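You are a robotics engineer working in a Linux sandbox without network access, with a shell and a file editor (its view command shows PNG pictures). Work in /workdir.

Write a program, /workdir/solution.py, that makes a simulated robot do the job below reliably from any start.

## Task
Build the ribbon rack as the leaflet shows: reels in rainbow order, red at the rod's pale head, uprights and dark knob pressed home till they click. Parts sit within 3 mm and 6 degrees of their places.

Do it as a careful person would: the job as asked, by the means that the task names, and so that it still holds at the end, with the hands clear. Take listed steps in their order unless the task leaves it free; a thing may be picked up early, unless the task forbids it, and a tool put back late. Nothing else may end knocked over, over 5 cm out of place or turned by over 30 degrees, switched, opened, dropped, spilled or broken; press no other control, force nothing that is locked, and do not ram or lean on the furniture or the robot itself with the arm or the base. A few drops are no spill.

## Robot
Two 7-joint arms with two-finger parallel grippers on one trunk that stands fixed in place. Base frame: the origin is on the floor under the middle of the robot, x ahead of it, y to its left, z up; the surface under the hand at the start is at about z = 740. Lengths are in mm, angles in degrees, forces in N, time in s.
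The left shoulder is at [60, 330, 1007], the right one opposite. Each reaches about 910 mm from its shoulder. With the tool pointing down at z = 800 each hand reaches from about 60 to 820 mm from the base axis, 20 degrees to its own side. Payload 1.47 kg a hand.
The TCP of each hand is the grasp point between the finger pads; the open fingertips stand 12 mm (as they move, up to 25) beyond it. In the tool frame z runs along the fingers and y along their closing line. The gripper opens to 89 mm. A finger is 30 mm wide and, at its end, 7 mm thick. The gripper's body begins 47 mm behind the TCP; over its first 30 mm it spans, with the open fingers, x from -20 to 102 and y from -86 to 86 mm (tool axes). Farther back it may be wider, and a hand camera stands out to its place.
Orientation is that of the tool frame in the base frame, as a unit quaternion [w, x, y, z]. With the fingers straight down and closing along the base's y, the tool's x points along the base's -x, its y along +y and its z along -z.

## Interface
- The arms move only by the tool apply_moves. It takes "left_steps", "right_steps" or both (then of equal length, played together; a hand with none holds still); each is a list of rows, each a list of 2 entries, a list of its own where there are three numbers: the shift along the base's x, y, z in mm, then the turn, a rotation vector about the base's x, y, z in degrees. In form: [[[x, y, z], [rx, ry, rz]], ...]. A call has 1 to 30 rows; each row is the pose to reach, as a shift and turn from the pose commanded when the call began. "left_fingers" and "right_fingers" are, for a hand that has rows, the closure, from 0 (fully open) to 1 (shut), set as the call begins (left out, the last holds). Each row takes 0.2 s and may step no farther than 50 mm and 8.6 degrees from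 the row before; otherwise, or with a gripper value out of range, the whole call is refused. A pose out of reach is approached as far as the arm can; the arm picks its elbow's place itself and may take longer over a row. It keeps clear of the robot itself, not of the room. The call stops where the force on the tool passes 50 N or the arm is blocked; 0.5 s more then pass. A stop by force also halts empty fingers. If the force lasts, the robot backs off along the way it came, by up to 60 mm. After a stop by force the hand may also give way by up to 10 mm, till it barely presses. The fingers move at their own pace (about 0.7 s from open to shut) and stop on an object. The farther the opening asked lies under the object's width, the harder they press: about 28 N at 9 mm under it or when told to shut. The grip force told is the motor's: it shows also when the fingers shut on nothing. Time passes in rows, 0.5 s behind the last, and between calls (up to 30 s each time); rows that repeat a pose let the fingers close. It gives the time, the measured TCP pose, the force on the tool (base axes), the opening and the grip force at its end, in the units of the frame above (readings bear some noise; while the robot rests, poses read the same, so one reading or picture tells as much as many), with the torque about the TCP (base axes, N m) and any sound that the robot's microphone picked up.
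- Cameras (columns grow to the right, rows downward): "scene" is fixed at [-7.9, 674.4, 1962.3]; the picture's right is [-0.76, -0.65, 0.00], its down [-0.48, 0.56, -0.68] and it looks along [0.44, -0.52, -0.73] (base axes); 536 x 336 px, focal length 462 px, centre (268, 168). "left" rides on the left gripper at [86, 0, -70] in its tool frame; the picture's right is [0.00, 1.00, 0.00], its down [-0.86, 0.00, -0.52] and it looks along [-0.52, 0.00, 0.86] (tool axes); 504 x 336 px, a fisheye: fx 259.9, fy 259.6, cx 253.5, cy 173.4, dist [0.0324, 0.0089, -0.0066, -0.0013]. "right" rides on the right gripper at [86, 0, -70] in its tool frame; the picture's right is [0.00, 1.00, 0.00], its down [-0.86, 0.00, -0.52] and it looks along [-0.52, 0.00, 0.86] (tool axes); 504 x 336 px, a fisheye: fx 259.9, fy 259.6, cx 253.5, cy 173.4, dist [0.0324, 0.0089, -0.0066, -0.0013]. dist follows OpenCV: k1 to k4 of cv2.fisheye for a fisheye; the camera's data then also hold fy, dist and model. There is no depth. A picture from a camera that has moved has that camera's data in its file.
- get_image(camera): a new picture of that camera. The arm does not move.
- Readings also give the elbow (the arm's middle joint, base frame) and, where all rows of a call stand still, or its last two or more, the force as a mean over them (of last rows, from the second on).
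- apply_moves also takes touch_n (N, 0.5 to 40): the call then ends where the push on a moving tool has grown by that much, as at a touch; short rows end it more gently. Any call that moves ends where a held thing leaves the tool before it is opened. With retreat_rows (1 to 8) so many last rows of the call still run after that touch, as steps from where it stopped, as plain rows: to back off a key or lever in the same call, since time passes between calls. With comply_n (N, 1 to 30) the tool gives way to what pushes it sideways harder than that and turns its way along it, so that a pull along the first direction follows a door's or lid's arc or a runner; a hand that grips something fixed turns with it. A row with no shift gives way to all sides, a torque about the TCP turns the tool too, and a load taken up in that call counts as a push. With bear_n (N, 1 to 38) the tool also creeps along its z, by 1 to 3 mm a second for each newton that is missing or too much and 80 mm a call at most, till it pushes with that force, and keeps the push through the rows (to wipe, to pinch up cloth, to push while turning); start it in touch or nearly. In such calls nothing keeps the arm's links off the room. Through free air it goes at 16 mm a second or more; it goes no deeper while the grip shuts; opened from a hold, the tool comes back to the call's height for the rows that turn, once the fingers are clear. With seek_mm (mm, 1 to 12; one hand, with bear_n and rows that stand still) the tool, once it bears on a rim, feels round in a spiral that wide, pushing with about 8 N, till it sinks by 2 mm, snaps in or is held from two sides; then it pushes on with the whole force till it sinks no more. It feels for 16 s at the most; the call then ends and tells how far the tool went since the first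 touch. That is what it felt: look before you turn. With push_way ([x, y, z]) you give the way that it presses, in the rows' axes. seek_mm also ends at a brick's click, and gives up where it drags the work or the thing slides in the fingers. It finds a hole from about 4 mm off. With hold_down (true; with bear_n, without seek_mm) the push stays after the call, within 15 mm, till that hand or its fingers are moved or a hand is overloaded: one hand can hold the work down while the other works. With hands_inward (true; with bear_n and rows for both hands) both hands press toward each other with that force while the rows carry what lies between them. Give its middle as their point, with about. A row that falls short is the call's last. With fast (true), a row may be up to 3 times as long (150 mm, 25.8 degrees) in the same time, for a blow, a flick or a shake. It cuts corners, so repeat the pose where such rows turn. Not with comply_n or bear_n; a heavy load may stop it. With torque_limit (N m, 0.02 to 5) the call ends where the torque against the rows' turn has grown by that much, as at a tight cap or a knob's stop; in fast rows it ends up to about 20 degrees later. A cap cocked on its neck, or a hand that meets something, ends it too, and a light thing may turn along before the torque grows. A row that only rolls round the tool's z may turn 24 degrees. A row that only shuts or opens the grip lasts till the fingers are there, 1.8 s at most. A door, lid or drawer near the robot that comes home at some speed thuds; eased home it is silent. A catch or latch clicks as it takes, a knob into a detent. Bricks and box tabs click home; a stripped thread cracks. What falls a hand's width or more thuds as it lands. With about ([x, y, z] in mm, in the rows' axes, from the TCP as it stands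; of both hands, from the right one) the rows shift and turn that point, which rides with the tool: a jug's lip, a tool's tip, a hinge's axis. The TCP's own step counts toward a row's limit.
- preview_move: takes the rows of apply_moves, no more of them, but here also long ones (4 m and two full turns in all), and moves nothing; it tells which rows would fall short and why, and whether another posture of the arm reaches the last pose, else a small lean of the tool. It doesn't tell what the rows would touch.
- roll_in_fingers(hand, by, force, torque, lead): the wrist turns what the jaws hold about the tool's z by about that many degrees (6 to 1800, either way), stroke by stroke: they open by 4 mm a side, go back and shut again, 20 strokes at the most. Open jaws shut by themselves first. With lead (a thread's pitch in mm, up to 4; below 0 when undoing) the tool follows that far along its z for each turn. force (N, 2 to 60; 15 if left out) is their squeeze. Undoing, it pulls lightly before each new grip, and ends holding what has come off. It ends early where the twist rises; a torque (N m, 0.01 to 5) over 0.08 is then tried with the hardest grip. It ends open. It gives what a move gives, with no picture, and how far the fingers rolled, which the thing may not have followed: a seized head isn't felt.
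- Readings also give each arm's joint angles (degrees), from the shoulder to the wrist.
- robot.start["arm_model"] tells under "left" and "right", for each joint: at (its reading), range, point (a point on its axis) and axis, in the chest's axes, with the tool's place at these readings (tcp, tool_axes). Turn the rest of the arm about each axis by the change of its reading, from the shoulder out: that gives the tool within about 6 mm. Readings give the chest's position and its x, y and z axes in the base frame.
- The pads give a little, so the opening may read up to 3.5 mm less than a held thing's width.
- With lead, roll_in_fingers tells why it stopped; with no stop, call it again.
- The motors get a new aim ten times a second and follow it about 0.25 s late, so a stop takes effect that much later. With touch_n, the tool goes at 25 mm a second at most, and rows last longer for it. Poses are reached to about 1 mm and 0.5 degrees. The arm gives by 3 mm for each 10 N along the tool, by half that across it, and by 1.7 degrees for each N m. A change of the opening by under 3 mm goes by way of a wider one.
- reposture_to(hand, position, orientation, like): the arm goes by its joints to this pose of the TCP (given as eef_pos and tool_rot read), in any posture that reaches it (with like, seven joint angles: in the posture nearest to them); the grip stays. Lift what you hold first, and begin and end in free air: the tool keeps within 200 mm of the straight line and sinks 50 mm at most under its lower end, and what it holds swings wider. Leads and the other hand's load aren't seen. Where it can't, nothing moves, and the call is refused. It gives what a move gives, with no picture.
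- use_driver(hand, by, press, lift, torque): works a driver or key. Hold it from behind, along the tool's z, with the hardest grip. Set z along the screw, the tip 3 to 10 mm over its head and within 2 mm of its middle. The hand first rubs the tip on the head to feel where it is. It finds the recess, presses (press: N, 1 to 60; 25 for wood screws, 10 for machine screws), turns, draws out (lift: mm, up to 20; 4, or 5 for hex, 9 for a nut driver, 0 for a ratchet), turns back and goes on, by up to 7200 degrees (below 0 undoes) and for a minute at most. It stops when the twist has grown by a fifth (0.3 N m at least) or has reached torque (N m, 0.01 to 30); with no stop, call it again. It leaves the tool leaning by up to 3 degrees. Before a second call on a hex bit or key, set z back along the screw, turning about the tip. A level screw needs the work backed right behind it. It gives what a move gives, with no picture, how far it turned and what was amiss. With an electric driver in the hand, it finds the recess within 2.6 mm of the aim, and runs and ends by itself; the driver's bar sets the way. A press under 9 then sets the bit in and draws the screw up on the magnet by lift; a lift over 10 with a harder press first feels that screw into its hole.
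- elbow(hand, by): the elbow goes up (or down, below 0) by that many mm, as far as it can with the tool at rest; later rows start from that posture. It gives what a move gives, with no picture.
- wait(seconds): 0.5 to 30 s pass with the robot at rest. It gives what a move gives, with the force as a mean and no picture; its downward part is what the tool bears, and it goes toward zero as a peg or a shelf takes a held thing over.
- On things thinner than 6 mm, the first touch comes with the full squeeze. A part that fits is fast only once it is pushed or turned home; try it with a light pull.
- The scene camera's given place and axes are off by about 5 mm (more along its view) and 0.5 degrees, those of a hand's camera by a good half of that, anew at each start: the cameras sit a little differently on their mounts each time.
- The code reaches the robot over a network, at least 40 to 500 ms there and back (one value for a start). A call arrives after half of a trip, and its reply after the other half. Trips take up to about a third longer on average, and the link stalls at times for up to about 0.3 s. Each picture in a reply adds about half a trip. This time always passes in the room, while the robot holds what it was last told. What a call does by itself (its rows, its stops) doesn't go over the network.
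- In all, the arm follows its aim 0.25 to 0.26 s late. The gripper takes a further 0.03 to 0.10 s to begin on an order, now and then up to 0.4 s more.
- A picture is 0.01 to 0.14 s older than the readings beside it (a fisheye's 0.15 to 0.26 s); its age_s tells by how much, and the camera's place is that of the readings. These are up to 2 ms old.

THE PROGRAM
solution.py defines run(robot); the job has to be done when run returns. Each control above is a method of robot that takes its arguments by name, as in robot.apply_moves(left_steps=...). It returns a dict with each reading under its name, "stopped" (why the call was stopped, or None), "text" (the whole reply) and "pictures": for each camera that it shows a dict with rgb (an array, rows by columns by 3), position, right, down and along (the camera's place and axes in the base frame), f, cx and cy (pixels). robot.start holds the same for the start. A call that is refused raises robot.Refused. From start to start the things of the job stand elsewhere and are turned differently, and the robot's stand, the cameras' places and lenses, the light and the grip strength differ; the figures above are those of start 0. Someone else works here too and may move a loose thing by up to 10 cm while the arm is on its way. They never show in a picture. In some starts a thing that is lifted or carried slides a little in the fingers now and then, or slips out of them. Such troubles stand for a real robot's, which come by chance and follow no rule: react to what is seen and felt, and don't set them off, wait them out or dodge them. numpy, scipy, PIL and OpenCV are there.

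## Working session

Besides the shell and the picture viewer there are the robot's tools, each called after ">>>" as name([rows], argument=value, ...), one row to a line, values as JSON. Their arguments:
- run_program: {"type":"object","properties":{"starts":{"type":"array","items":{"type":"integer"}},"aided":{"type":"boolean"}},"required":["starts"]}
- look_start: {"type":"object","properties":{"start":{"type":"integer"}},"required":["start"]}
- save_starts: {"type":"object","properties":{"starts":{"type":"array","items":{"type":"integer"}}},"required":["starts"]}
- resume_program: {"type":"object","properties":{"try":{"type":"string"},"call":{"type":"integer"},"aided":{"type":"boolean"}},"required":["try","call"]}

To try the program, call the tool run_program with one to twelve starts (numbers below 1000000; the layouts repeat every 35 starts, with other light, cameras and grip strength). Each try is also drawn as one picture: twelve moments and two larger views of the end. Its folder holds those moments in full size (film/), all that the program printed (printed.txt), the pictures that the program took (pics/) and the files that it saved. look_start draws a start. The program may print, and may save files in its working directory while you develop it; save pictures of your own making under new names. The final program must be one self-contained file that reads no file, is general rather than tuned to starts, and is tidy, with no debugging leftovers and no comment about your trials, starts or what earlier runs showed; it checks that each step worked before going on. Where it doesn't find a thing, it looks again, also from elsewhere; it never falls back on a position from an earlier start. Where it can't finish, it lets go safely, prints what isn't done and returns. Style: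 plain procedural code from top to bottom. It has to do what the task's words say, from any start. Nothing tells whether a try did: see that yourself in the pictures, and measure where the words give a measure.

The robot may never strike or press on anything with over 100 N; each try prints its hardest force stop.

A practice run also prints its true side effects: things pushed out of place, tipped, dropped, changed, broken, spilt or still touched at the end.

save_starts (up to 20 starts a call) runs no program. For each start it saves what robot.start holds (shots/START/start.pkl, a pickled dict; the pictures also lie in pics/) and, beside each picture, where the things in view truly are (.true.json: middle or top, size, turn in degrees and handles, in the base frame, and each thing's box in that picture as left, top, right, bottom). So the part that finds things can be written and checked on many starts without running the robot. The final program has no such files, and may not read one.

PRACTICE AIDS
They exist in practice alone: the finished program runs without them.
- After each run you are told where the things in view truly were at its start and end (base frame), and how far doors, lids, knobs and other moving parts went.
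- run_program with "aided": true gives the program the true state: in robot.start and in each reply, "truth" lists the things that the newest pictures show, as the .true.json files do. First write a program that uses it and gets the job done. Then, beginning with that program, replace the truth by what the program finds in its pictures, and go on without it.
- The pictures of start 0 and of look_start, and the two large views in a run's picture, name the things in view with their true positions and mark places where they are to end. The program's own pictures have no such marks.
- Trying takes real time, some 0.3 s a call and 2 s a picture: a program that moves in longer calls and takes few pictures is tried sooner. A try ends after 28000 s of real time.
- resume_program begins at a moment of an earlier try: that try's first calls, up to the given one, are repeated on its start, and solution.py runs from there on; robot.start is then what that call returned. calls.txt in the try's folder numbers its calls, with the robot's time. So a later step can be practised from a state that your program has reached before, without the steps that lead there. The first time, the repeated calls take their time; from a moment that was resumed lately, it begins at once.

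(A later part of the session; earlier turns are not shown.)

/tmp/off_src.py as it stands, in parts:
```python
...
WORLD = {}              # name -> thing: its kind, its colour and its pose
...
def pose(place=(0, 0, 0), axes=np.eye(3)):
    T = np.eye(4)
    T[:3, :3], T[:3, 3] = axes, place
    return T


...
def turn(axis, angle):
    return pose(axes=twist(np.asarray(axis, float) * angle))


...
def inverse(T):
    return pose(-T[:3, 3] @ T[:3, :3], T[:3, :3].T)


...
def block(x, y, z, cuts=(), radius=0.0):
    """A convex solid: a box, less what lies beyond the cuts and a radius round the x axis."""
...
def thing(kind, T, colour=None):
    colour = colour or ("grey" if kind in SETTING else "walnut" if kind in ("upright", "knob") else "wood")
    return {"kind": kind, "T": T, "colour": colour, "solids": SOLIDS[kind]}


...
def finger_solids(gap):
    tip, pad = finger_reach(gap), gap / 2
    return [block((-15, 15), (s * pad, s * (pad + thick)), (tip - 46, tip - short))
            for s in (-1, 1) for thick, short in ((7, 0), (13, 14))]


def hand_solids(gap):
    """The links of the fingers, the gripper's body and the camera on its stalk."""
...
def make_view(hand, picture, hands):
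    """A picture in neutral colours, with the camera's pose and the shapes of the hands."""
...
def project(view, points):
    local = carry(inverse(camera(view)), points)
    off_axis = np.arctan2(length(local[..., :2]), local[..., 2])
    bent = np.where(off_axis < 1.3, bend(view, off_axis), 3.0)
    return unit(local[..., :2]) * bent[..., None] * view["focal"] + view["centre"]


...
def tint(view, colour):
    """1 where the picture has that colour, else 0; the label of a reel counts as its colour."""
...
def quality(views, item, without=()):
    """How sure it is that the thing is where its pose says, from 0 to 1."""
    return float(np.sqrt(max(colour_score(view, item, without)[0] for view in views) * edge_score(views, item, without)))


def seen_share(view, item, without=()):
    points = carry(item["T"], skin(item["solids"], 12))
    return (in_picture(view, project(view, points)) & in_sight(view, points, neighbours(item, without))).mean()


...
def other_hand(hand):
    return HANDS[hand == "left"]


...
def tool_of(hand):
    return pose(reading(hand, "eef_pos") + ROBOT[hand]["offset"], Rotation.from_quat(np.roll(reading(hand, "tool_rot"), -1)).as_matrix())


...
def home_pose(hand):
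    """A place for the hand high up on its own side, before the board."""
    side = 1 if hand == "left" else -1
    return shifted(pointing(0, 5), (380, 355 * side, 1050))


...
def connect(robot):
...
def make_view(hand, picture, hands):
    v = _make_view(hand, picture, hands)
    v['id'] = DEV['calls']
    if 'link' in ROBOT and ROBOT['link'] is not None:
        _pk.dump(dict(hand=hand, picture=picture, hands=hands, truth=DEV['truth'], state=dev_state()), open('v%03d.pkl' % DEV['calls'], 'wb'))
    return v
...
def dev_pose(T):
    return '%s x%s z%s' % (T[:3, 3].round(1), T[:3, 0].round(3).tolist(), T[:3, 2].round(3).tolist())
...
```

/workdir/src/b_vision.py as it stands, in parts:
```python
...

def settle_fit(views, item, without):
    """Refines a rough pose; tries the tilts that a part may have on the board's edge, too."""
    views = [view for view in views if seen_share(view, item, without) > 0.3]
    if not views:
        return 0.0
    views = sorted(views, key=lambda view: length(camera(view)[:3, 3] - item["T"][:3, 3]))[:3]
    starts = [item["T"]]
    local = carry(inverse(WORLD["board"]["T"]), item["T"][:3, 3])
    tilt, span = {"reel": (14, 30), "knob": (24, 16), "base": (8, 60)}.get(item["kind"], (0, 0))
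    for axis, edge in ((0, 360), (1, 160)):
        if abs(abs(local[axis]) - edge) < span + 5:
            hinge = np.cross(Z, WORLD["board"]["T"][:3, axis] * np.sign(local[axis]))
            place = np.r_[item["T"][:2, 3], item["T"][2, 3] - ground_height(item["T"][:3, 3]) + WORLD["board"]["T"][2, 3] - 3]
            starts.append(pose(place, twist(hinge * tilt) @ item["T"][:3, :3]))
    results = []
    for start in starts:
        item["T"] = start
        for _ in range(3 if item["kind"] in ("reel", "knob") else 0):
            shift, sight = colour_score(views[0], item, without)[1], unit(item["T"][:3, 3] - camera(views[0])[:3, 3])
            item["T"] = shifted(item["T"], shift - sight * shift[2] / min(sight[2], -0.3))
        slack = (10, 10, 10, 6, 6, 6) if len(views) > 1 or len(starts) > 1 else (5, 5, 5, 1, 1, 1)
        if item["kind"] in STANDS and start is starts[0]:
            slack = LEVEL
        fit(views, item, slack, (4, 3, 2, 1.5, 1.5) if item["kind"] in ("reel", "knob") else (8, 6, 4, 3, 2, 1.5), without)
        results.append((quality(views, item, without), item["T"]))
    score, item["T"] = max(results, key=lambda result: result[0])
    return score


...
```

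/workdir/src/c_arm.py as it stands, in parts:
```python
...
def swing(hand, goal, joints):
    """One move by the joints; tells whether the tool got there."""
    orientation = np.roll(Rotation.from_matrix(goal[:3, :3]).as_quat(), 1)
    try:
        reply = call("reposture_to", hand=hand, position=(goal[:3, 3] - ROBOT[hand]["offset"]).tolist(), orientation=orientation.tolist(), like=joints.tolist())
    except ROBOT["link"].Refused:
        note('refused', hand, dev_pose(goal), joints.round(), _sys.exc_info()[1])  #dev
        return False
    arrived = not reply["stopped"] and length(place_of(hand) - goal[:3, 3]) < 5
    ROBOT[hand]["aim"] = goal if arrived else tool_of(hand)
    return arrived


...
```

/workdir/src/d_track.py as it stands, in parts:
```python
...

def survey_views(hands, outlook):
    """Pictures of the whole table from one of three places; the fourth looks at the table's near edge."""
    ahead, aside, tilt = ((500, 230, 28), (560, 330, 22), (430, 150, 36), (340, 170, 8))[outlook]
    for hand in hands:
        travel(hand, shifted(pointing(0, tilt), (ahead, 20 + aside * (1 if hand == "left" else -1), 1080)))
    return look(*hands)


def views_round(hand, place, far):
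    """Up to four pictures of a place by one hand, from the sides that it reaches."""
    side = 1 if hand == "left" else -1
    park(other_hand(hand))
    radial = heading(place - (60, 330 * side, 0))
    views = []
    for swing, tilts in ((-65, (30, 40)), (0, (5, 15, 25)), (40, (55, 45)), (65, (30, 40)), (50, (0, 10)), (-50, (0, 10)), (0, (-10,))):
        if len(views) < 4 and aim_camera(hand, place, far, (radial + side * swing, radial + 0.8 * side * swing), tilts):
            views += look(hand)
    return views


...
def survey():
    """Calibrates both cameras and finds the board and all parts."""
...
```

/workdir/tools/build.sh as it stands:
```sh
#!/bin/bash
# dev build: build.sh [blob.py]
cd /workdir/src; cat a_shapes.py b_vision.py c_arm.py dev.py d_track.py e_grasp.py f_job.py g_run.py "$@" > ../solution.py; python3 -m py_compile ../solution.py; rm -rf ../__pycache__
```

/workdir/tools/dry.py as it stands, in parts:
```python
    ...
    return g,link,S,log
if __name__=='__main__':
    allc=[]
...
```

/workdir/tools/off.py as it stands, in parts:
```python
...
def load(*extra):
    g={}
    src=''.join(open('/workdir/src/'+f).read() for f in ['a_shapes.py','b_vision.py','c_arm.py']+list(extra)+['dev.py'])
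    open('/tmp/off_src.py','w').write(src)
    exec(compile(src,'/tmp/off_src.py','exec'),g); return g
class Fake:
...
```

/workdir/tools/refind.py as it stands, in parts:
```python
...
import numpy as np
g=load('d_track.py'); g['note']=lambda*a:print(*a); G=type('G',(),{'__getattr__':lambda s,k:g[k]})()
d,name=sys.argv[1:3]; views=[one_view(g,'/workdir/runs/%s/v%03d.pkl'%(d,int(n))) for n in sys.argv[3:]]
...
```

View /workdir/runs/031_start120/film.png

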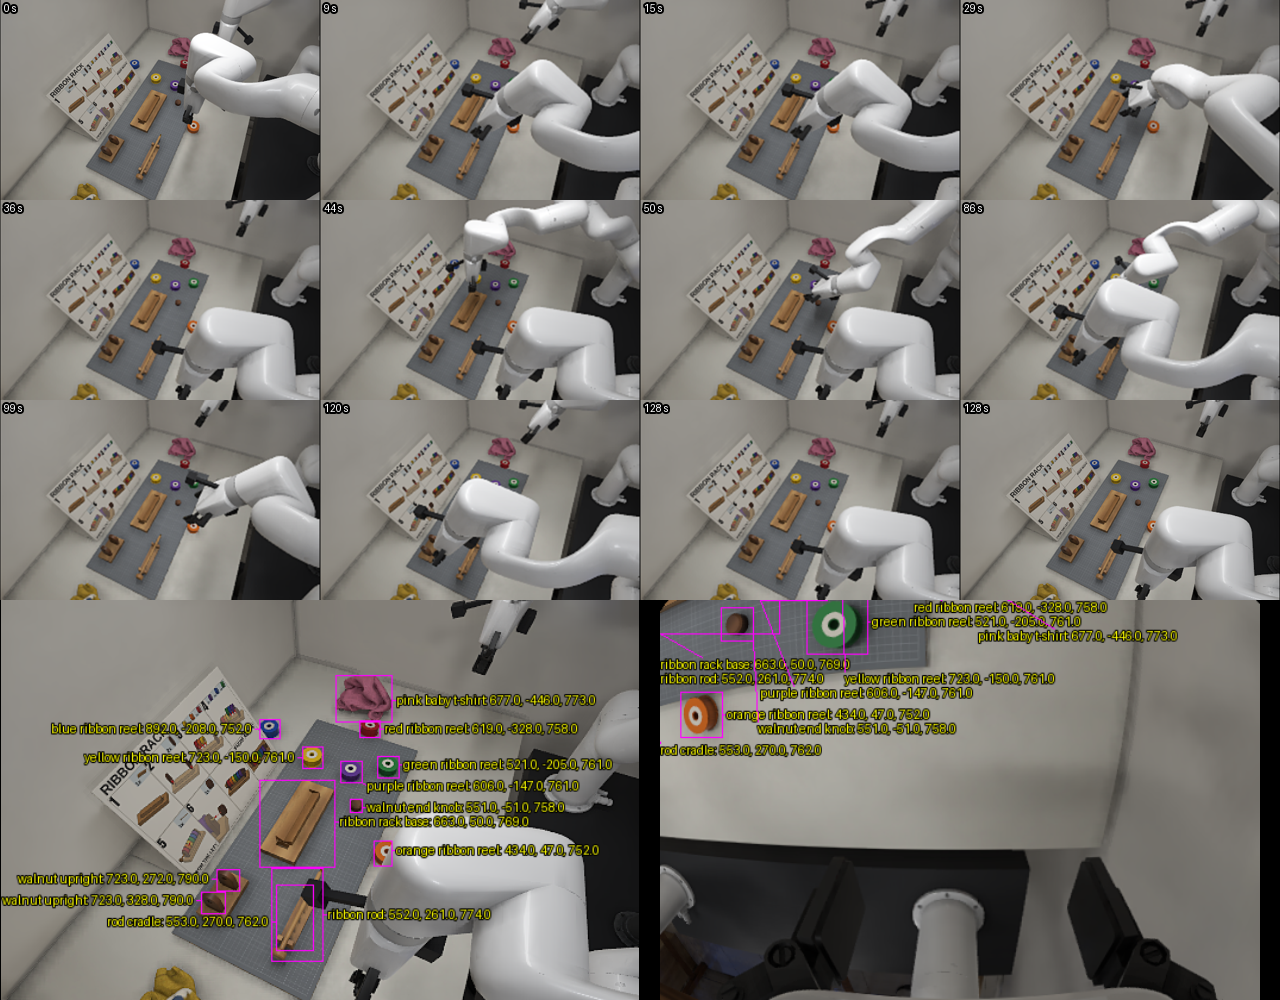

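```bash
cd /workdir && cp solution.py /tmp/solution_031.py && cp -r src /tmp/src_bak5 && tools/build.sh && cat tools/off.py && cat tools/show.py && sed -n 1400,1936p /tmp/solution_031.py | head -330
```

```text
import pickle,glob,sys,os,time
def load(*extra):
    g={}
    src=''.join(open('/workdir/src/'+f).read() for f in ['a_shapes.py','b_vision.py','c_arm.py']+list(extra)+['dev.py'])
    open('/tmp/off_src.py','w').write(src)
    exec(compile(src,'/tmp/off_src.py','exec'),g); return g
class Fake:
    class Refused(Exception): pass
    def __init__(s,n): s.start=pickle.load(open(f'/workdir/shots/{n}/start.pkl','rb'))
def overlay(g,view,rgb,items,scale=3):
    import cv2,numpy as np
    im=cv2.resize(rgb[:,:,::-1],None,fx=scale,fy=scale,interpolation=cv2.INTER_CUBIC); im=(255*(im/255.)**.75).astype(np.uint8)
    for it in items:
        if it['kind'] in('table','walls','leaflet','heap','trunk'): continue
        P,_,m,w=g['match_edges'](view,it,g['neighbours'](it),2)
        for u,a,b in zip(g['project'](view,P),m,w):
            cv2.circle(im,tuple(np.round((u+.5)*scale-.5).astype(int).tolist()),1+(scale>3),(0,255,0) if abs(a)<.7 and b>.3 else (0,0,255),-1)
    return im
def run_views(g,d):
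    """views of a run, with the state of the first"""
    out=[]
    for f in sorted(glob.glob(d+'/v*.pkl')):
        p=pickle.load(open(f,'rb'))
        if not out:
            g['dev_load'](p['state']); g['ROBOT']['link']=None; g['ROBOT']['readings']=p['state']['readings']
        v=g['make_view'](p['hand'],p['picture'],p['hands'] if 'hands' in p else [{'T':p['tool'],'solids':g['finger_solids'](p['gap'])+g['hand_solids'](p['gap'])[:3]}]); v['rgb']=p['picture']['rgb']; v['id']=f[-7:-4]; v['p']=p
        out.append(v)
    return out
def one_view(g,f,state=True):
    p=pickle.load(open(f,'rb'))
    if state:
        g['dev_load'](p['state']); g['ROBOT']['link']=None; g['ROBOT']['readings']=p['state']['readings']
    v=g['make_view'](p['hand'],p['picture'],p['hands'] if 'hands' in p else [{'T':p['tool'],'solids':g['finger_solids'](p['gap'])+g['hand_solids'](p['gap'])[:3]}]); v['rgb']=p['picture']['rgb']; v['id']=f[-7:-4]; v['p']=p
    return v
import sys; sys.path.insert(0,'/workdir/tools')
from off import *
import cv2,numpy as np
g=load()
d=sys.argv[1]
if d.isdigit(): d=glob.glob('/workdir/runs/%03d_*'%int(d))[0]
scale=float(sys.argv[2]); cols=int(sys.argv[3]); ov=int(sys.argv[4])
ims=[]
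for n in sys.argv[5:]:
    v=one_view(g,'%s/v%03d.pkl'%(d,int(n)))
    im=overlay(g,v,v['rgb'],g['WORLD'].values() if ov else [],scale); cv2.putText(im,n,(5,20),0,.7,(0,255,255),2); ims.append(im)
while len(ims)%cols: ims.append(ims[0]*0)
cv2.imwrite('/workdir/v/a.png',np.vstack([np.hstack(ims[i:i+cols]) for i in range(0,len(ims),cols)]))
                if room > 12 and (np.abs(carry(inverse(board), placed)[:, :2]) < (355, 165)).all():
                    found.append(((40 - room) ** 2 / 40 + length(T[:2, 3] - near) / 25, T))
    return sorted(found, key=lambda site: site[0])


def rests_of(kind):
    """The poses in which a part can be laid down, to be held along y at the origin; each with its width there."""
    flat = turn(Y, 90)
    if kind == "reel":
        return [(pose((0, 0, 12.5)) @ flat, 56)]
    if kind == "knob":
        return [(pose((0, 0, 9)) @ flat, 30), (pose((0, 0, 15)) @ turn(Z, 180), 30)]
    if kind == "upright":
        return [(pose((-15, 0, 6)) @ inverse(flat), 42), (pose((-15, 0, 21)) @ turn(Z, 90) @ turn(X, -90), 12)]
    return [(pose((-46, 0, 14.9)) @ turn(Z, 180) @ turn(Y, -3.1), 10)]


def lay_anew(name, goals, hands):
    """Moves a part that lies awkwardly to a place from which a hand can bring it to the goals; tells whether it did."""
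    kind = WORLD[name]["kind"]
    for azimuth in (180, -90) if kind == "rod" else (-90, 0, 180):
        for rest, width in rests_of(kind):
            reach, grips = finger_reach(width), []
            for side, tilt in ((0, 0), (0, 22), (0, 45), (180, 22), (180, 45)):
                sin, cos = np.sin(np.radians(tilt)), np.cos(np.radians(tilt))
                for back, lift in ((0, 0), (17, 0), (0, 4)):
                    place = ((11 - reach - back) * sin, 0, reach * cos + 15 * sin + 2.5 + lift)
                    grips += [(inverse(rest) @ turn(Z, side) @ shifted(pointing(0, tilt, under), place), width, tilt / 10 + back / 5 + lift)
                              for under in (False, True)]
            sites = [site for _, site in free_places(name, [turn(Z, azimuth) @ rest], (530, 80))[:24:6]]
            site = next((site for site in sites if plan_grasp(name, site, grips_of(kind), goals, hands)), None)
            plan = site is not None and plan_grasp(name, WORLD[name]["T"], grips, [site], {"left": 0, "right": 0})
            if plan:
                put_down(pick_up(name, plan), site)
                return True
    return False


def drag_clear(name):
    """Shut fingertips, pressed on top of a part, draw it away from its neighbours."""
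    points = carry(WORLD[name]["T"], skin(WORLD[name]["solids"], 5))
    top = points[points[:, 2] > points[:, 2].max() - 3].mean(0)
    others, inward = obstacles([name, "board", "table"]), unit(np.r_[(560, 50) - top[:2], 0])

    def gain(shift):
        rooms = [distance(points + share * shift, others, 40.0).min() for share in (0.2, 0.5, 1)]
        return sum(rooms) + shift @ inward / 5 - 10 * max(0, 20 - distance(top[None] + shift + 20 * Z, others)[0])

    shift = max((twist(Z * angle) @ X * far for angle in range(0, 360, 15) for far in (25, 50)), key=gain)
    hand, tips = reach_over("top", [pose(top), pose(top + shift), pose(top + 70 * Z)], HANDS, [name])
    set_fingers(hand, 0)
    move_to(hand, pose(top + 8 * Z) @ tips, touch_n=4)
    move(hand, rest=6, bear_n=5, push_way=[0, 0, -1])
    move(hand, shift, stride=5, bear_n=5, push_way=[0, 0, -1])
    move(hand, Z * 70)


def take(name, goals, hands):
    """Picks a part up so that it can be brought to the goals, unless it is held already; gives the hand."""
    for hand in HANDS:
        if ROBOT[hand]["load"] == name:
            return hand
    if WORLD[name].get("lost"):
        raise Trouble("the %s is not where it was" % name)
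    plan = plan_grasp(name, WORLD[name]["T"], grips_of(WORLD[name]["kind"]), goals, hands)
    if plan:
        return pick_up(name, plan)
    if name != "base" and not lay_anew(name, goals, hands):
        drag_clear(name)
    raise Trouble("no hand could take the %s where it lay" % name)


def bring(hand, goal):
    """Carries the load to the goal, in the posture that was planned for the work there."""
    make_way(hand, ROBOT[hand]["ahead"])
    travel(hand, tool_for(hand, goal), ROBOT[hand]["ahead"][0])
    check_hold(hand)


def reach_over(kind, goals, hands, without):
    """Brings an empty hand above the first goal, ready to work at all of them; gives the hand and its grip."""
    options = [(cost, hand, grip, joints) for hand in hands
               for (grip, _, _), joints, cost in zip(grips_of(kind), *goal_costs(hand, grips_of(kind), goals, without))]
    cost, hand, grip, joints = min(options, key=lambda option: option[0])
    if cost > 1000:
        raise Trouble("no hand has room for the work")
    make_way(hand, joints)
    travel(hand, shifted(goals[0] @ grip, Z * 70), joints[0])
    ROBOT[hand]["ahead"] = list(joints)
    return hand, grip


def check_hold(hand):
    if not holding(hand):
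        raise Trouble("the %s left the fingers" % ROBOT[hand]["load"])


def tool_for(hand, goal):
    """The tool pose that brings the load to the goal."""
    return goal @ inverse(ROBOT[hand]["grip"])


def measure_load(hand, views):
    """Measures how the part lies in the fingers; it may have slid or turned there."""
    check_hold(hand)
    name, tool = ROBOT[hand]["load"], tool_of(hand)
    known = WORLD[name]["T"]
    ways = [-way_out(tool), tool[:3, 2], unit(tool[:3, 2] - tool[:3, 0]), unit(tool[:3, 2] + tool[:3, 0])]
    starts = [known] + [shifted(known, way * far) for way in ways for far in (7, 14, 21)]
    starts += [tool @ turn(Y, sign * angle) @ inverse(tool) @ known for angle in (4, 8, 16, 25, 35, 45) for sign in (1, -1)]
    slack = (8, 2, 8, 1, 5, 1) if name == "rod" else PINCHED
    T, score = best_fit(views, name, starts, slack, (8, 5, 3, 2, 1.5, 1.5), 0.64, tool)
    if score < 0.5:
        raise Trouble("the %s cannot be made out in the fingers" % name)
    WORLD[name]["T"], ROBOT[hand]["grip"] = T, inverse(tool) @ T


def press(hand, way, force, far=0.0, **options):
    """Presses the load on along the way, across a gap of about that far."""
    move(hand, rest=min(29, 3 + int(far / 2.8)), bear_n=force, push_way=way.tolist(), **options)
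    check_hold(hand)


def release(hand, on, wider):
    """Opens the fingers by that much; the part now sits on the named thing, or on the table."""
    name = ROBOT[hand]["load"]
    ROBOT[hand].update(load=None, ahead=[])
    if on:
        WORLD[name]["on"] = on
    set_fingers(hand, ROBOT[hand]["width"] + wider)


def put_down(hand, goal, on=None):
    """Sets the load down at the goal, by feel, and lifts the hand off it."""
    travel(hand, tool_for(hand, shifted(goal, Z * 60)))
    move_to(hand, tool_for(hand, shifted(goal, Z * 35)), touch_n=6)
    settle(hand, tool_for(hand, shifted(goal, Z * 35)), 0.8, Z)
    press(hand, -Z, 8, 45)
    release(hand, on, 16)
    move(hand, 70 * way_out(tool_of(hand)))


# ---------------------------------------------------------------- the steps of the leaflet

HEAD_X = SLOT_X + 6                 # where the rod's head meets its upright
MOUTH_X = HEAD_X + ROD_LENGTH       # where the head is as the tip comes to the first hole
KNOB_X = HEAD_X - ROD_LENGTH + 1
LAST_FREE_X = 14.0                  # a reel set down farther on would bring the hand's camera on the near upright


def reel_place(name):
    return REEL_PITCH * (2.5 - RAINBOW.index(name))


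def watch(hand, x, up, swings):
    """Points a hand's camera at the rack, if it can so many degrees off the rod's line; a hand with no room is parked."""
    side = 1 if hand == "left" else -1
    if gap_of(hand) < 80:
        set_fingers(hand, OPEN)
    ROBOT[hand]["ahead"] = []
    for far, angles in ((215, swings), (295, swings), (250, (40, 20, 60, 0, 80, 100))):
        azimuths = [heading(-side * along_rack()) + side * angle for angle in angles]
        if aim_camera(hand, spot(x, up)[:3, 3], far, azimuths, (55, 45), 18):
            return
    park(hand)


def look_at_rack():
    """Both cameras measure the base, and then a part in the fingers, if there is one; gives the pictures."""
    views = look(*HANDS)
    busy = [hand for hand in HANDS if ROBOT[hand]["load"]]
    for hand in busy:
        check_hold(hand)
    if not measure(views, "base", LEVEL):
        raise Trouble("the base is not where it was")
    for hand in busy:
        measure_load(hand, views)
    return views


def line_up(hand, goal, way):
    """Brings the load to the goal till it is on the line through it."""
    move_to(hand, tool_for(hand, goal), touch_n=6)
    settle(hand, tool_for(hand, goal), 0.55, way)
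    check_hold(hand)


def check_room(hand, goal, without=()):
    """After a slide in the fingers, the hand may no longer fit where the load has to go."""
    if np.min(hand_room([tool_for(hand, goal)], gap_of(hand), [ROBOT[hand]["load"], *without])) < 0.3:
        raise Trouble("the %s lies badly in the fingers" % ROBOT[hand]["load"])


def site_cost(T):
    """How hard the hardest step would be for the arms with the base at this pose."""
    parts = [name for name, item in WORLD.items() if item["kind"] in ("base", "upright", "reel", "rod", "knob")]
    jobs = (("left", "upright", [-SLOT_X]), ("right", "reel", [LAST_FREE_X]),
            ("left", "rod", [MOUTH_X + 15, MOUTH_X - 115]), ("right", "knob", [KNOB_X - 25]))
    return max(goal_costs(hand, grips_of(kind), [T @ pose((x, 0, AXIS_HEIGHT)) for x in xs], parts)[1].min()
               for hand, kind, xs in jobs)


def set_base():
    """Leaves the base where it stands level and both arms can work on it; else moves it to such a place."""
    base = WORLD["base"]
    if base["T"][1, 0] < 0 and not any(ROBOT[hand]["load"] for hand in HANDS):
        base["T"] = base["T"] @ turn(Z, 180)
    stands = angle_between(base["T"][:3, 2], Z) < 1 and abs(base["T"][2, 3] - WORLD["board"]["T"][2, 3]) < 3
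    if stands and site_cost(base["T"]) < 35:
        return
    sites = [(cost + length(T[:3, 3] - base["T"][:3, 3]) / 60 + angle_between(T[:3, 0], Y) / 10, T)
             for cost, T in free_places("base", [turn(Z, angle) for angle in (0, -15, 15)], (640, 50))]
    sites = [(cost + site_cost(T), T) for cost, T in sorted(sites, key=lambda site: site[0])[:5]]
    cost, goal = min(sites, key=lambda site: site[0], default=(1000, None))
    if cost >= 1000:
        raise Trouble("there is no free place for the base")
    hand = take("base", [goal], {"left": 0, "right": 0})
    put_down(hand, goal)
    base["T"] = goal
    watch(other_hand(hand), 0, 0, (35, 20, 50))
    look_at_rack()
    park(hand)


def fit_upright(name, x):
    """Presses an upright into its slot till it clicks; if need be, the shut fingertips press it home."""
    if WORLD[name].get("on") != "base":
        hand = take(name, [spot(x, 65), spot(x)], {"left": 0, "right": 25})
        bring(hand, spot(x, 65))
        watch(other_hand(hand), x, 20, (35, 20, 50))
        look_at_rack()
        check_room(hand, spot(x))
        move_to(hand, tool_for(hand, spot(x, 36)))
        clicks = ROBOT["clicks"]
        line_up(hand, spot(x, 19), Z)
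        press(hand, -Z, 16, seek_mm=3)
        if ROBOT["clicks"] == clicks and on_rack(name)[2] > 9:
            raise Trouble("the %s did not find its slot" % name)
        release(hand, "base", 18)
        WORLD[name]["T"] = spot(x, 1)
        move(hand, Z * 55)
        if ROBOT["clicks"] == clicks:
            set_fingers(hand, 0)
            move(hand, rest=15, bear_n=25, push_way=[0, 0, -1])
            move(hand, Z * 30)
        if ROBOT["clicks"] == clicks:
            WORLD[name].pop("on")
            raise Trouble("the %s did not click into its slot" % name)
        move(hand, Z * 15)
    measure(look_at_rack(), name, (3, 3, 3, 2, 2, 2))
    check_place(name, x)


def check_place(name, x):
    """Raises Trouble unless the part, as last measured, is at its place on the rack."""
    askew = angle_between(WORLD[name]["T"][:3, 0], along_rack())
    if length(on_rack(name) - (x, 0, 0.5)) > 3 or min(askew, 180 - askew) > 6:
        raise Trouble("the %s is not at its place" % name)


def measure_reels(views):
    """Measures how far along the trough the reels stand; tells whether the pictures show them all."""
    names = [name for name in RAINBOW[::-1] if WORLD[name].get("on") == "base"]
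    for shifts in (range(-8, 9, 2), (0, -2, 2)):
        scores = []
        for name in names:
            starts = [spot(on_rack(name)[0] + shift) for shift in shifts]
            T, score = best_fit(views, name, starts, (1.5, 0.2, 0.3, 0.001, 0.1, 0.1), (2.5, 1.5), 1.0)
            scores.append(score)
            if score > 0.5:
                WORLD[name]["T"] = T
    return min(scores, default=1) > 0.5


def set_reel(name):
    """Stands a reel in the trough; the first two are pushed to their places by the next."""
    number = RAINBOW.index(name)
    if number and WORLD[RAINBOW[number - 1]].get("on") != "base":
        set_reel(RAINBOW[number - 1])
    final = min(LAST_FREE_X, reel_place("red") + 0.5 - 25 * number)
    above = spot(final - 10 * (number < 3), 75)
    hand = take(name, [above, spot(final)], {"right": 0})
    bring(hand, above)
    watch("left", -20, 45, (35, 20, 50))
    measure_reels(look_at_rack()[:1])
    before = on_rack(RAINBOW[number - 1])[0] if number else final + 28.5
    x = max(before - 28.5, (before - 12.5 - (SLOT_X - 6)) / 2)
    check_room(hand, spot(max(x, final)), RAINBOW)
    for aside in (0, -2.5, 2.5):
        line_up(hand, spot(x + aside, 62), Z)
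        press(hand, -Z, 8, 62)
        if on_rack(name)[2] > 3.5:
            measure_load(hand, look(*HANDS))
        if on_rack(name)[2] < 3.5:
            break
        move(hand, Z * 5)
    else:
        raise Trouble("the %s reel did not go down into the trough" % name)
    if 0 < number < 5:
        move(hand, Z * 3)
        if final - x > 4:
            move_to(hand, tool_for(hand, spot(final - 3, 2.5)), touch_n=8)
        settle(hand, tool_for(hand, spot(final, 2)), 0.8, Z)
        press(hand, -Z, 5)
    x = on_rack(name)[0]
    for other in RAINBOW[number::-1]:
        x = max(x + 25 * (other != name), on_rack(other)[0])
        WORLD[other]["T"] = spot(x)
    release(hand, "base", 13)
    move(hand, Z * 85)
    if not measure(look("left"), name, (3, 1, 1, 0.001, 1, 1), (-3, 3), 0.45):
        WORLD[name].pop("on")
        raise Trouble("the %s reel does not stand in the trough" % name)


def thread_rod(hand):
    """Pushes the rod in lightly; the hand circles a little, so that the tip finds each hole. Tells whether it went in."""
    across = WORLD["base"]["T"][:3, 1:3]
    aim = tool_for(hand, spot(MOUTH_X, 1.2))[:3, 3]
    for _ in range(6):
        far = on_rack("rod")[0] - (MOUTH_X - 112)
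        if far < 5:
            return True
        angles = np.radians(60) * np.arange(int(np.clip(far / 2.5, 6, 28)))
        circling = np.r_[1.5 * np.c_[np.cos(angles), np.sin(angles)], np.zeros((2, 2))]
        play(hand, [(across @ way, np.zeros(3)) for way in circling + (aim - place_of(hand)) @ across],
             bear_n=4, push_way=(-along_rack()).tolist())
        ROBOT[hand]["aim"] = tool_of(hand)
        check_hold(hand)
        aim = aim + 0.3 * across @ (reading(hand, "wrist_force") @ across)
```

>>> run_program(starts=[120], aided=true)

```text
start 120: the program ran to its end; ended at 631 s after 359 calls; force stops 0; side effects: none; picture: runs/032_start120/film.png
truly, at the start (base frame, mm): ribbon rack base middle [663.0, 50.0, 769.0], turned -90.0 degrees; ribbon rod middle [552.0, 261.0, 774.0], turned 0.0 degrees; red ribbon reel middle [619.0, -328.0, 758.0], turned -37.0 degrees; orange ribbon reel middle [434.0, 47.0, 752.0], turned -71.0 degrees; yellow ribbon reel middle [723.0, -150.0, 761.0], turned -90.0 degrees; green ribbon reel middle [521.0, -205.0, 761.0], turned -2.0 degrees; blue ribbon reel middle [892.0, -208.0, 752.0], turned -51.0 degrees; purple ribbon reel middle [606.0, -147.0, 761.0], turned -122.0 degrees; walnut upright middle [723.0, 328.0, 790.0], turned -90.0 degrees; walnut upright middle [723.0, 272.0, 790.0], turned -90.0 degrees; walnut end knob middle [551.0, -51.0, 758.0], turned 178.0 degrees; rod cradle middle [553.0, 270.0, 762.0], turned -90.0 degrees; grey project board middle [623.0, 50.0, 744.0], turned -90.0 degrees; pink baby t-shirt middle [677.0, -446.0, 773.0]; upright holder middle [723.0, 300.0, 758.0], turned -90.0 degrees
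truly, at the end (base frame, mm): ribbon rack base middle [665.0, 48.0, 769.0], turned -90.0 degrees; ribbon rod middle [665.0, 51.0, 808.0], turned 0.0 degrees; red ribbon reel middle [665.0, 112.0, 808.0], turned 0.0 degrees; orange ribbon reel middle [665.0, 87.0, 808.0], turned -180.0 degrees; yellow ribbon reel middle [665.0, 62.0, 808.0], turned -180.0 degrees; green ribbon reel middle [666.0, 37.0, 808.0], turned 0.0 degrees; blue ribbon reel middle [665.0, 8.0, 808.0], turned -180.0 degrees; purple ribbon reel middle [666.0, -18.0, 808.0], turned -180.0 degrees; walnut upright middle [665.0, 133.0, 792.0], turned -90.0 degrees; walnut upright middle [665.0, -37.0, 792.0], turned -90.0 degrees; walnut end knob middle [665.0, -54.0, 808.0], turned -180.0 degrees; rod cradle middle [553.0, 270.0, 762.0], turned -90.0 degrees; pink baby t-shirt middle [677.0, -446.0, 773.0]
The ribbon rack is built.
```

```bash
cd /workdir && cat runs/031_start120/pics/005_left.json; echo; cat > tools/resurvey.py <<'EOF'
"""resurvey.py rundir : the survey, on the pictures of a run"""
import sys; sys.path.insert(0,'/workdir/tools')
from off import *
import numpy as np, json, cv2
from PIL import Image
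def replay(d, verbose=True, hook=None):
    g=load('d_track.py'); g['note']=(lambda*a:print(*a)) if verbose else (lambda*a:None); G=type('G',(),{'__getattr__':lambda s,k:g[k]})()
    G.connect(Fake(0)); g['ROBOT']['link']=None
    files=[f for f in sorted(glob.glob(d+'/pics/*.json')) if not os.path.basename(f).startswith('000') and 'true' not in f]
    tools={h:G.tool_of(h) for h in G.HANDS}
    def pic(f):
        p=json.load(open(f)); p['rgb']=np.array(Image.open(f[:-4]+'png').convert('RGB')); return p
    def tool(p):
        C=G.pose(p['position'],np.array([p[k] for k in('right','down','along')]).T)
        M=G.pose((86,0,-70),np.array([[0,1,0],[-.8545,0,-.5195],[-.5195,0,.8545]]).T)
        return C@G.inverse(M)
    def look(*hands):
        ps=[]
        for h in hands:
            f=files.pop(0); assert h in f,(h,f); ps.append(pic(f)); tools[h]=tool(ps[-1]); ps[-1]['file']=os.path.basename(f)
        out=[]
        for h,p in zip(hands,ps):
            o=G.other_hand(h)
            shapes=[{"T":tools[h],"solids":G.finger_solids(88.6)+G.hand_solids(88.6)[:3]},{"T":tools[o],"solids":G.finger_solids(88.6)+G.hand_solids(88.6)+[G.block((-45,45),(-45,45),(-320,-150))]}]
            v=G.make_view(h,p,shapes); v['rgb']=p['rgb']; v['id']=p['file']; out.append(v)
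        return out
    g['look']=look
    g['survey_views']=lambda hands,o: look(*hands)
    def views_round(hand,place,far):
        o=G.other_hand(hand); tools[o]=G.home_pose(o); vs=[]
        while len(vs)<4 and files and hand in files[0]: vs+=look(hand)
        return vs
    g['views_round']=views_round
    if hook: hook(g,G)
    try: G.survey(); ok=True
    except G.Trouble as e: print('Trouble',e); ok=False
    return g,G,ok
if __name__=='__main__':
    def hook(g,G):
        sf=g['settle_fit']; se=g['search']
        def settle_fit(v,item,w):
            p=item['T'][:3,3].copy(); q=sf(v,item,w); print('    try',p.round(),'->',G.dev_pose(item['T']),'%.2f'%q); return q
        def search(views,name,*a,**k):
            print(' search',name,[v['id'][:3] for v in views]); return se(views,name,*a,**k)
        g['settle_fit']=settle_fit; g['search']=search
    replay(sys.argv[1],hook=hook)
EOF
export OMP_NUM_THREADS=1 OPENBLAS_NUM_THREADS=1; python3 tools/resurvey.py runs/031_start120 2>&1 | cut -c1-170 | tail -70
```

```text
{"position": [544.2, 249.6, 1183.1], "right": [-0.0006, -1.0, -0.0031], "down": [-0.9984, 0.0003, 0.0576], "along": [-0.0576, 0.0032, -0.9983], "f": 259.9, "cx": 253.5, "cy": 173.4, "fy": 259.6, "dist": [0.0324, 0.0089, -0.0066, -0.0013], "model": "fisheye", "age_s": 0.214}
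 search base ['005', '006']
    try [664.  48. 749.] -> [666.5  47.  745.3] x[-0.006, 1.0, -0.0] z[-0.0, 0.0, 1.0] 0.65
    try [664.  52. 749.] -> [665.3  48.7 745.5] x[-0.331, 0.944, -0.0] z[-0.0, 0.0, 1.0] 0.31
    try [660.  52. 749.] -> [658.6  49.5 747.9] x[0.458, 0.889, 0.0] z[0.0, -0.0, 1.0] 0.26
    try [680. 160. 749.] -> [683.4 161.3 751.7] x[0.248, 0.969, 0.0] z[-0.0, -0.0, 1.0] 0.24
calibrate left [ 0.97 -1.5   2.65] [-0.08 -0.04  0.47] [0.75 0.82 0.76 0.84 0.84] [664.1  50.2 748.9] x[0.002, 1.0, -0.0] z[-0.002, 0.0, 1.0]
calibrate right [-2.34 -0.28 -7.1 ] [-0.01  0.16 -0.1 ] [0.74 0.83 0.74 0.8  0.86] [663.5  49.6 748.5] x[-0.002, 1.0, -0.001] z[-0.002, 0.001, 1.0]
offset [-0.61 -0.65 -0.45]
 search holder ['005', '006', '011', '015', '019', '022', '027', '031', '035', '038']
    try [725. 303. 749.] -> [723.7 300.  748.1] x[-0.001, 1.0, 0.0] z[0.0, -0.0, 1.0] 0.81
 search cradle ['005', '006', '011', '015', '019', '022', '027', '031', '035', '038']
    try [554. 270. 749.] -> [553.3 270.4 747.9] x[0.006, 1.0, -0.0] z[-0.0, 0.0, 1.0] 0.66
    try [554. 300. 749.] -> [553.4 289.1 753. ] x[0.006, 1.0, 0.0] z[-0.0, -0.0, 1.0] 0.47
    try [554. 270. 749.] -> [553.6 269.6 748.5] x[-0.383, 0.924, 0.0] z[0.0, -0.0, 1.0] 0.36
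    try [551. 318. 749.] -> [550.9 326.1 747.9] x[-0.363, 0.932, -0.0] z[0.0, 0.0, 1.0] 0.24
 search red ['005', '006', '011', '015', '019', '022', '027', '031', '035', '038']
    try [ 620. -324.  752.] -> [ 623.1 -340.9  751.2] x[-0.082, 0.291, -0.953] z[0.997, 0.022, -0.079] 0.47
    try [ 617. -318.  768.] -> [ 628.9 -327.   768.3] x[0.804, 0.593, 0.036] z[-0.028, -0.022, 0.999] 0.36
    try [ 617. -321.  768.] -> [ 631.6 -320.   774.8] x[-0.78, 0.607, 0.148] z[-0.002, -0.24, 0.971] 0.37
    try [ 611. -318.  768.] -> [ 622.3 -324.1  765. ] x[1.0, -0.014, -0.012] z[0.012, -0.0, 1.0] 0.37
    try [ 617. -327.  768.] -> [ 633.4 -324.3  777.2] x[0.101, 0.982, 0.162] z[0.01, -0.163, 0.987] 0.36
 search orange ['005', '006', '011', '015', '019', '022', '027', '031', '035', '038']
    try [440.  42. 752.] -> [434.   46.7 750.6] x[0.002, 0.0, -1.0] z[1.0, -0.0, 0.002] 0.79
 search yellow ['005', '006', '011', '015', '019', '022', '027', '031', '035', '038']
    try [ 725. -150.  761.] -> [ 723.6 -150.3  761.8] x[0.005, -0.005, -1.0] z[1.0, 0.0, 0.005] 0.93
 search green ['005', '006', '011', '015', '019', '022', '027', '031', '035', '038']
    try [ 524. -204.  761.] -> [ 521.3 -206.3  761. ] x[-0.006, -0.007, -1.0] z[1.0, -0.0, -0.006] 0.92
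 search blue ['005', '006', '011', '015', '019', '022', '027', '031', '035', '038']
    try [671. 537. 768.] -> [688.3 551.4 769.8] x[0.154, 0.988, -0.031] z[0.005, 0.03, 1.0] 0.22
    try [686. 534. 768.] -> [688.1 551.1 770.2] x[0.137, 0.99, -0.024] z[0.004, 0.024, 1.0] 0.23
    try [677. 537. 768.] -> [689.6 556.  765.9] x[-0.505, 0.861, -0.06] z[-0.032, 0.051, 0.998] 0.24
    try [674. 546. 768.] -> [685.7 555.3 765.8] x[0.678, 0.734, -0.022] z[0.015, 0.016, 1.0] 0.23
 search purple ['005', '006', '011', '015', '019', '022', '027', '031', '035', '038']
    try [ 608. -147.  761.] -> [ 606.7 -147.7  761.5] x[0.001, -0.01, -1.0] z[1.0, 0.0, 0.001] 0.93
 search knob ['005', '006', '011', '015', '019', '022', '027', '031', '035', '038']
    try [554. -48. 758.] -> [551.4 -51.7 757.8] x[-0.016, -0.01, -1.0] z[1.0, -0.0, -0.016] 0.82
 search red ['043', '044']
    try [ 623. -327.  752.] -> [ 620.2 -329.   754.3] x[0.005, 0.177, -0.984] z[1.0, -0.001, 0.005] 0.82
 search blue ['043', '044']
    try [674. 540. 752.] -> [684.3 548.2 753.3] x[0.001, 0.0, -1.0] z[1.0, -0.0, 0.001] 0.24
    try [686. 528. 752.] -> [684.4 548.3 753.3] x[0.0, -0.0, -1.0] z[1.0, -0.0, 0.0] 0.24
    try [686. 552. 752.] -> [684.2 548.2 753.2] x[0.0, 0.0, -1.0] z[1.0, -0.0, 0.0] 0.23
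    try [674. 528. 768.] -> [683.2 542.3 769.9] x[-0.174, 0.985, 0.001] z[0.0, -0.001, 1.0] 0.28
    try [674. 528. 768.] -> [684.7 540.  768.9] x[-0.766, 0.643, 0.001] z[0.001, -0.0, 1.0] 0.28
    try [677. 531. 768.] -> [680.9 541.7 769.8] x[0.5, 0.866, -0.0] z[0.0, 0.0, 1.0] 0.25
    try [680. 516. 768.] -> [680.5 543.5 770.6] x[1.0, 0.001, -0.001] z[0.001, 0.0, 1.0] 0.24
 search blue ['049', '050']
    try [ 869. -210.  752.] -> [ 874.6 -208.2  757. ] x[0.01, 0.008, -1.0] z[1.0, -0.001, 0.01] 0.34
    try [ 851. -192.  768.] -> [ 854.3 -191.3  769.4] x[0.729, 0.684, 0.027] z[-0.021, -0.017, 1.0] 0.29
    try [ 851. -192.  768.] -> [ 857.  -191.8  770.3] x[0.175, 0.984, -0.022] z[0.004, 0.022, 1.0] 0.28
    try [ 857. -207.  768.] -> [ 878.8 -193.4  769. ] x[1.0, -0.0, -0.0] z[0.0, 0.0, 1.0] 0.53
    try [ 857. -189.  768.] -> [ 879.1 -193.6  768.9] x[1.0, -0.0, -0.0] z[0.0, 0.0, 1.0] 0.53
 search blue ['055', '056']
    try [671. 537. 768.] -> [688.3 551.3 769.4] x[0.173, 0.985, -0.0] z[0.0, 0.0, 1.0] 0.22
    try [686. 534. 768.] -> [687.8 551.3 769.4] x[0.174, 0.985, -0.001] z[0.0, 0.001, 1.0] 0.22
    try [683. 540. 768.] -> [692.9 552.7 771.6] x[-0.501, 0.865, 0.0] z[0.0, -0.0, 1.0] 0.23
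    try [677. 543. 768.] -> [687.4 552.1 769.9] x[0.766, 0.643, -0.0] z[0.0, 0.0, 1.0] 0.21
Trouble not all parts were found
```

```bash
cd /workdir && sed -n 1728,1936p /tmp/solution_031.py
```

```text
        check_hold(hand)
        aim = aim + 0.3 * across @ (reading(hand, "wrist_force") @ across)
    return False


def start_rod():
    """Threads the rod as far as the fingers can hold it."""
    if not ROBOT["left"]["load"] and in_line(WORLD["rod"]["T"], -ROD_LENGTH):
        WORLD["rod"]["on"] = "base"
        return
    hand = take("rod", [spot(MOUTH_X + 15), spot(MOUTH_X - 112)], {"left": 0})
    bring(hand, spot(MOUTH_X + 15, 45))
    watch("right", 115, 5, (60, 45, 75))
    look_at_rack()
    check_room(hand, spot(MOUTH_X - 115))
    move_to(hand, tool_for(hand, spot(MOUTH_X + 12, 1)))
    for _ in range(3):
        look_at_rack()
        line_up(hand, spot(min(MOUTH_X, on_rack("rod")[0]) + 4, 1), along_rack())
        if thread_rod(hand):
            break
    else:
        move(hand, along_rack() * (MOUTH_X + 15 - on_rack("rod")[0]), stride=10, touch_n=8)
        look_at_rack()
        if on_rack("rod")[0] > MOUTH_X + 5:
            raise Trouble("the rod does not go through the holes")
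    release(hand, "base", 40)
    move(hand, Z * 55)


def measure_rod(views):
    return measure(views, "rod", (3, 1, 1, 0.001, 0.5, 0.5), (4, -4, 9, 15), 0.45)


def push_rod_home():
    """Pushes the rod on by its head till that meets the upright."""
    set_fingers("left", 0)
    hand, tips = reach_over("head", [spot(on_rack("rod")[0] + 28), spot(HEAD_X + 16)], ["left"], ["rod"])
    watch("right", 115, 5, (60, 45, 75))
    if not measure_rod(look_at_rack()):
        raise Trouble("the rod cannot be made out in the rack")
    move_to(hand, spot(on_rack("rod")[0] + 28, 30) @ tips)
    move_to(hand, spot(on_rack("rod")[0] + 28) @ tips, touch_n=6)
    for touch in (6, 8, 10):
        move_to(hand, spot(HEAD_X + 16) @ tips, touch_n=touch)
        if length(place_of(hand) - (spot(HEAD_X + 16) @ tips)[:3, 3]) < 3:
            break
    head = tool_of(hand) @ inverse(tips) @ pose(-16 * X)
    WORLD["rod"]["T"] = spot(np.clip((inverse(spot(0)) @ head)[0, 3], HEAD_X, on_rack("rod")[0]), 0.5)
    move(hand, along_rack() * 20 + Z * 20)
    views = look_at_rack()
    move(hand, Z * 50)
    ROBOT[hand]["ahead"] = []
    measure_rod(views)
    if (inverse(spot(0)) @ head)[0, 3] > HEAD_X + 5 or on_rack("rod")[0] > HEAD_X + 8:
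        raise Trouble("the rod did not go all the way through")
    WORLD["rod"]["T"] = spot(HEAD_X + 1, 0.5)


def fit_knob():
    """Presses the knob on the rod's tip till it clicks, while the left fingertips back the rod's head."""
    hand = take("knob", [spot(KNOB_X - 25), spot(KNOB_X)], {"right": 0})
    bring(hand, spot(KNOB_X - 30, 45))
    watch("left", -100, 25, (70, 55, 85))
    look_at_rack()
    check_room(hand, spot(KNOB_X))
    set_fingers("left", 0)
    _, tips = reach_over("head", [spot(HEAD_X + 16 + 20), spot(HEAD_X + 16)], ["left"], ["rod"])
    move_to("left", spot(HEAD_X + 16 + 10) @ tips)
    move_to("left", spot(HEAD_X + 16) @ tips, touch_n=3)
    clicks = ROBOT["clicks"]
    try:
        move_to(hand, tool_for(hand, spot(KNOB_X - 22, 0.5)))
        line_up(hand, spot(KNOB_X - 14, 0.5), along_rack())
        press(hand, along_rack(), 14, seek_mm=3)
        if ROBOT["clicks"] == clicks:
            press(hand, along_rack(), 22, 10)
        if ROBOT["clicks"] > clicks:
            release(hand, "base", 20)
            WORLD["knob"]["T"] = spot(KNOB_X + 1, 0.5)
    finally:
        move(hand, -along_rack() * 28, stride=14)
        move("left", along_rack() * 20 + Z * 20)
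        ROBOT["left"]["ahead"] = []
    if ROBOT["clicks"] == clicks:
        raise Trouble("the knob did not click on the rod")
    move(hand, Z * 60)
    move("left", Z * 60)


def best_slide(places):
    """Between which two reels to grip, and how far to slide them, to bring the row closest to its places."""
    wanted, options = np.array([reel_place(name) for name in RAINBOW]), []
    for joint in range(7):
        for shift in np.arange(-8, 8.1, 0.5):
            new = places.copy()
            new[max(joint - 1, 0):joint + 1] += shift
            for i in range(joint - 2, -1, -1):
                new[i] = max(new[i], new[i + 1] + 25) if shift > 0 else new[i]
            for i in range(joint + 1, 6):
                new[i] = min(new[i], new[i - 1] - 25) if shift < 0 else new[i]
            options.append((((new - wanted) ** 4).sum(), joint, shift))
    _, joint, shift = min(options)
    return places[joint] + 12.5 if joint < 6 else places[5] - 12.5, shift


def spread_reels():
    """Slides reels that the rod has dragged along back to their places."""
    hand, grip = reach_over("row", [spot(0), spot(55), spot(-55)], HANDS, list(RAINBOW))
    set_fingers(hand, 70)
    watch(other_hand(hand), 0, 15, (65, 50, 80))
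    for tolerance in np.linspace(1.5, 2.4, 8):
        if not measure_reels(look_at_rack()):
            raise Trouble("not all reels can be made out on the rod")
        places = np.array([on_rack(name)[0] for name in RAINBOW])
        if np.abs(places - [reel_place(name) for name in RAINBOW]).max() < tolerance:
            return park(hand)
        x, shift = best_slide(places)
        move_to(hand, spot(x) @ grip @ pose(-Z * 28))
        move_to(hand, spot(x) @ grip, touch_n=6)
        settle(hand, spot(x) @ grip, 0.8, along_rack())
        set_fingers(hand, 50)
        goal = place_of(hand) + along_rack() * shift
        for _ in range(4):
            rest = (goal - place_of(hand)) @ along_rack()
            if rest * np.sign(shift) > 0.5:
                move(hand, along_rack() * 0.8 * rest)
        set_fingers(hand, 70)
        move(hand, tool_of(hand)[:3, 2] * -70)
    raise Trouble("the reels do not stay at their places")


def check_rack():
    """Looks at both ends of the finished rack."""
    watch("left", 70, 15, (65, 50, 80))
    watch("right", -70, 15, (65, 50, 80))
    views = look_at_rack()
    measure_reels(views)
    for name in ("upright 1", "upright 2", "knob"):
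        if not measure(views, name, (2, 1, 1, 1, 1, 1), least=0.35):
            raise Trouble("the %s cannot be made out on the rack" % name)
    places = {"upright 1": -SLOT_X, "upright 2": SLOT_X, "knob": KNOB_X + 1}
    for name, x in list(places.items()) + [(name, reel_place(name)) for name in RAINBOW]:
        check_place(name, x)


# ---------------------------------------------------------------- the job

def recover(part, again):
    """Gets the hands clear after a trouble and finds the things again; a load that failed twice is put back."""
    for hand in HANDS:
        load = ROBOT[hand]["load"]
        if load and not holding(hand):
            WORLD[load].update(lost=True, last=WORLD[load]["T"], T=pose())
            ROBOT[hand]["load"] = None
        elif not load and 5 < gap_of(hand) < OPEN - 12 and reading(hand, "grip_force") > 5:
            set_fingers(hand, gap_of(hand) + 12)
        rise(hand, 150)
        if ROBOT[hand]["load"] and again:
            put_down(hand, *ROBOT[hand]["origin"])
        if not ROBOT[hand]["load"]:
            ROBOT[hand]["ahead"] = []
            set_fingers(hand, OPEN)
    take_stock(part)


def persist(part, step, *arguments):
    """Does a step, in up to nine tries."""
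    had_load = False
    for attempt in range(9):
        try:
            if attempt:
                loaded = any(ROBOT[hand]["load"] for hand in HANDS)
                again, had_load = loaded and had_load, loaded and not had_load
                recover(part, again)
            return step(*arguments)
        except (Trouble, ROBOT["link"].Refused) as trouble:
            last = trouble
            print("Trouble with the %s: %s" % (part, trouble))
    raise Trouble(str(last))


def clear_hands():
    """Sets down what is still held and takes both hands away."""
    for hand in HANDS:
        try:
            if ROBOT[hand]["load"] and holding(hand):
                rise(hand, 150)
                put_down(hand, *ROBOT[hand]["origin"])
            ROBOT[hand]["load"] = None
            park(hand)
        except (Trouble, ROBOT["link"].Refused) as trouble:
            print("The %s hand is not clear: %s" % (hand, trouble))


def run(robot):
    connect(robot)
    steps = [("base", set_base), ("upright 2", fit_upright, "upright 2", SLOT_X), ("upright 1", fit_upright, "upright 1", -SLOT_X)]
    steps += [(name, set_reel, name) for name in RAINBOW]
    steps += [("rod", start_rod), ("rod", push_rod_home), ("knob", fit_knob), ("base", spread_reels), ("base", check_rack)]
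    try:
        survey()
        while steps:
            persist(*steps[0])
            steps.pop(0)
        print("The ribbon rack is built.")
    except (Trouble, robot.Refused) as trouble:
        print("Not done: %s; %s." % (", ".join("%s (%s)" % (step[1].__name__, step[0]) for step in steps), trouble))
    clear_hands()
```

```bash
cd /workdir && export OMP_NUM_THREADS=1 OPENBLAS_NUM_THREADS=1; cat > /tmp/q.py <<'EOF'
import sys; sys.path.insert(0,'/workdir/tools')
from resurvey import *
allv=[]
def hook(g,G):
    mv=g['make_view']
    def make_view(*a):
        v=mv(*a); allv.append(v); return v
    g['make_view']=make_view
g,G,ok=replay('/workdir/runs/031_start120',False,hook)
ims=[]
it=G.thing('reel',G.pose((892,-208,752.5))@G.turn(G.Y,90),'blue')
for v in allv:
    if v['id'][:3] in('006','044','050','027','005','049'):
        im=v['rgb'][:,:,::-1].copy(); m=G.tint(v,'blue')>0
        px=G.project(v,it['T'][:3,3][None])[0]; print(v['id'],px.round(),G.seen_share(v,it),'%.2f'%G.quality([v],it))
        im2=im.copy(); im2[m]=(255,255,0)
        x,y=np.clip(px.astype(int),(50,50),(454,286))
        ims.append(np.vstack([cv2.resize(a[y-50:y+50,x-50:x+50],None,fx=2.5,fy=2.5) for a in (im,im2)]))
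cv2.imwrite('/workdir/v/a.png',np.hstack(ims))
print(G.WORLD['board']['T'].round(2))
EOF
python3 /tmp/q.py
```

```text
Trouble not all parts were found
005_left.json [454.   8.] 0.7203389830508474 0.80
006_right.json [253. -19.] 0.0 0.00
027_right.json [422. 323.] 0.0 0.00
044_right.json [197. -16.] 0.0 0.00
049_left.json [412.   7.] 0.6949152542372882 0.85
050_right.json [289.  -8.] 0.038135593220338986 0.00
[[  0.    -1.     0.   623.43]
 [  1.     0.     0.    49.48]
 [ -0.     0.     1.   748.7 ]
 [  0.     0.     0.     1.  ]]
```

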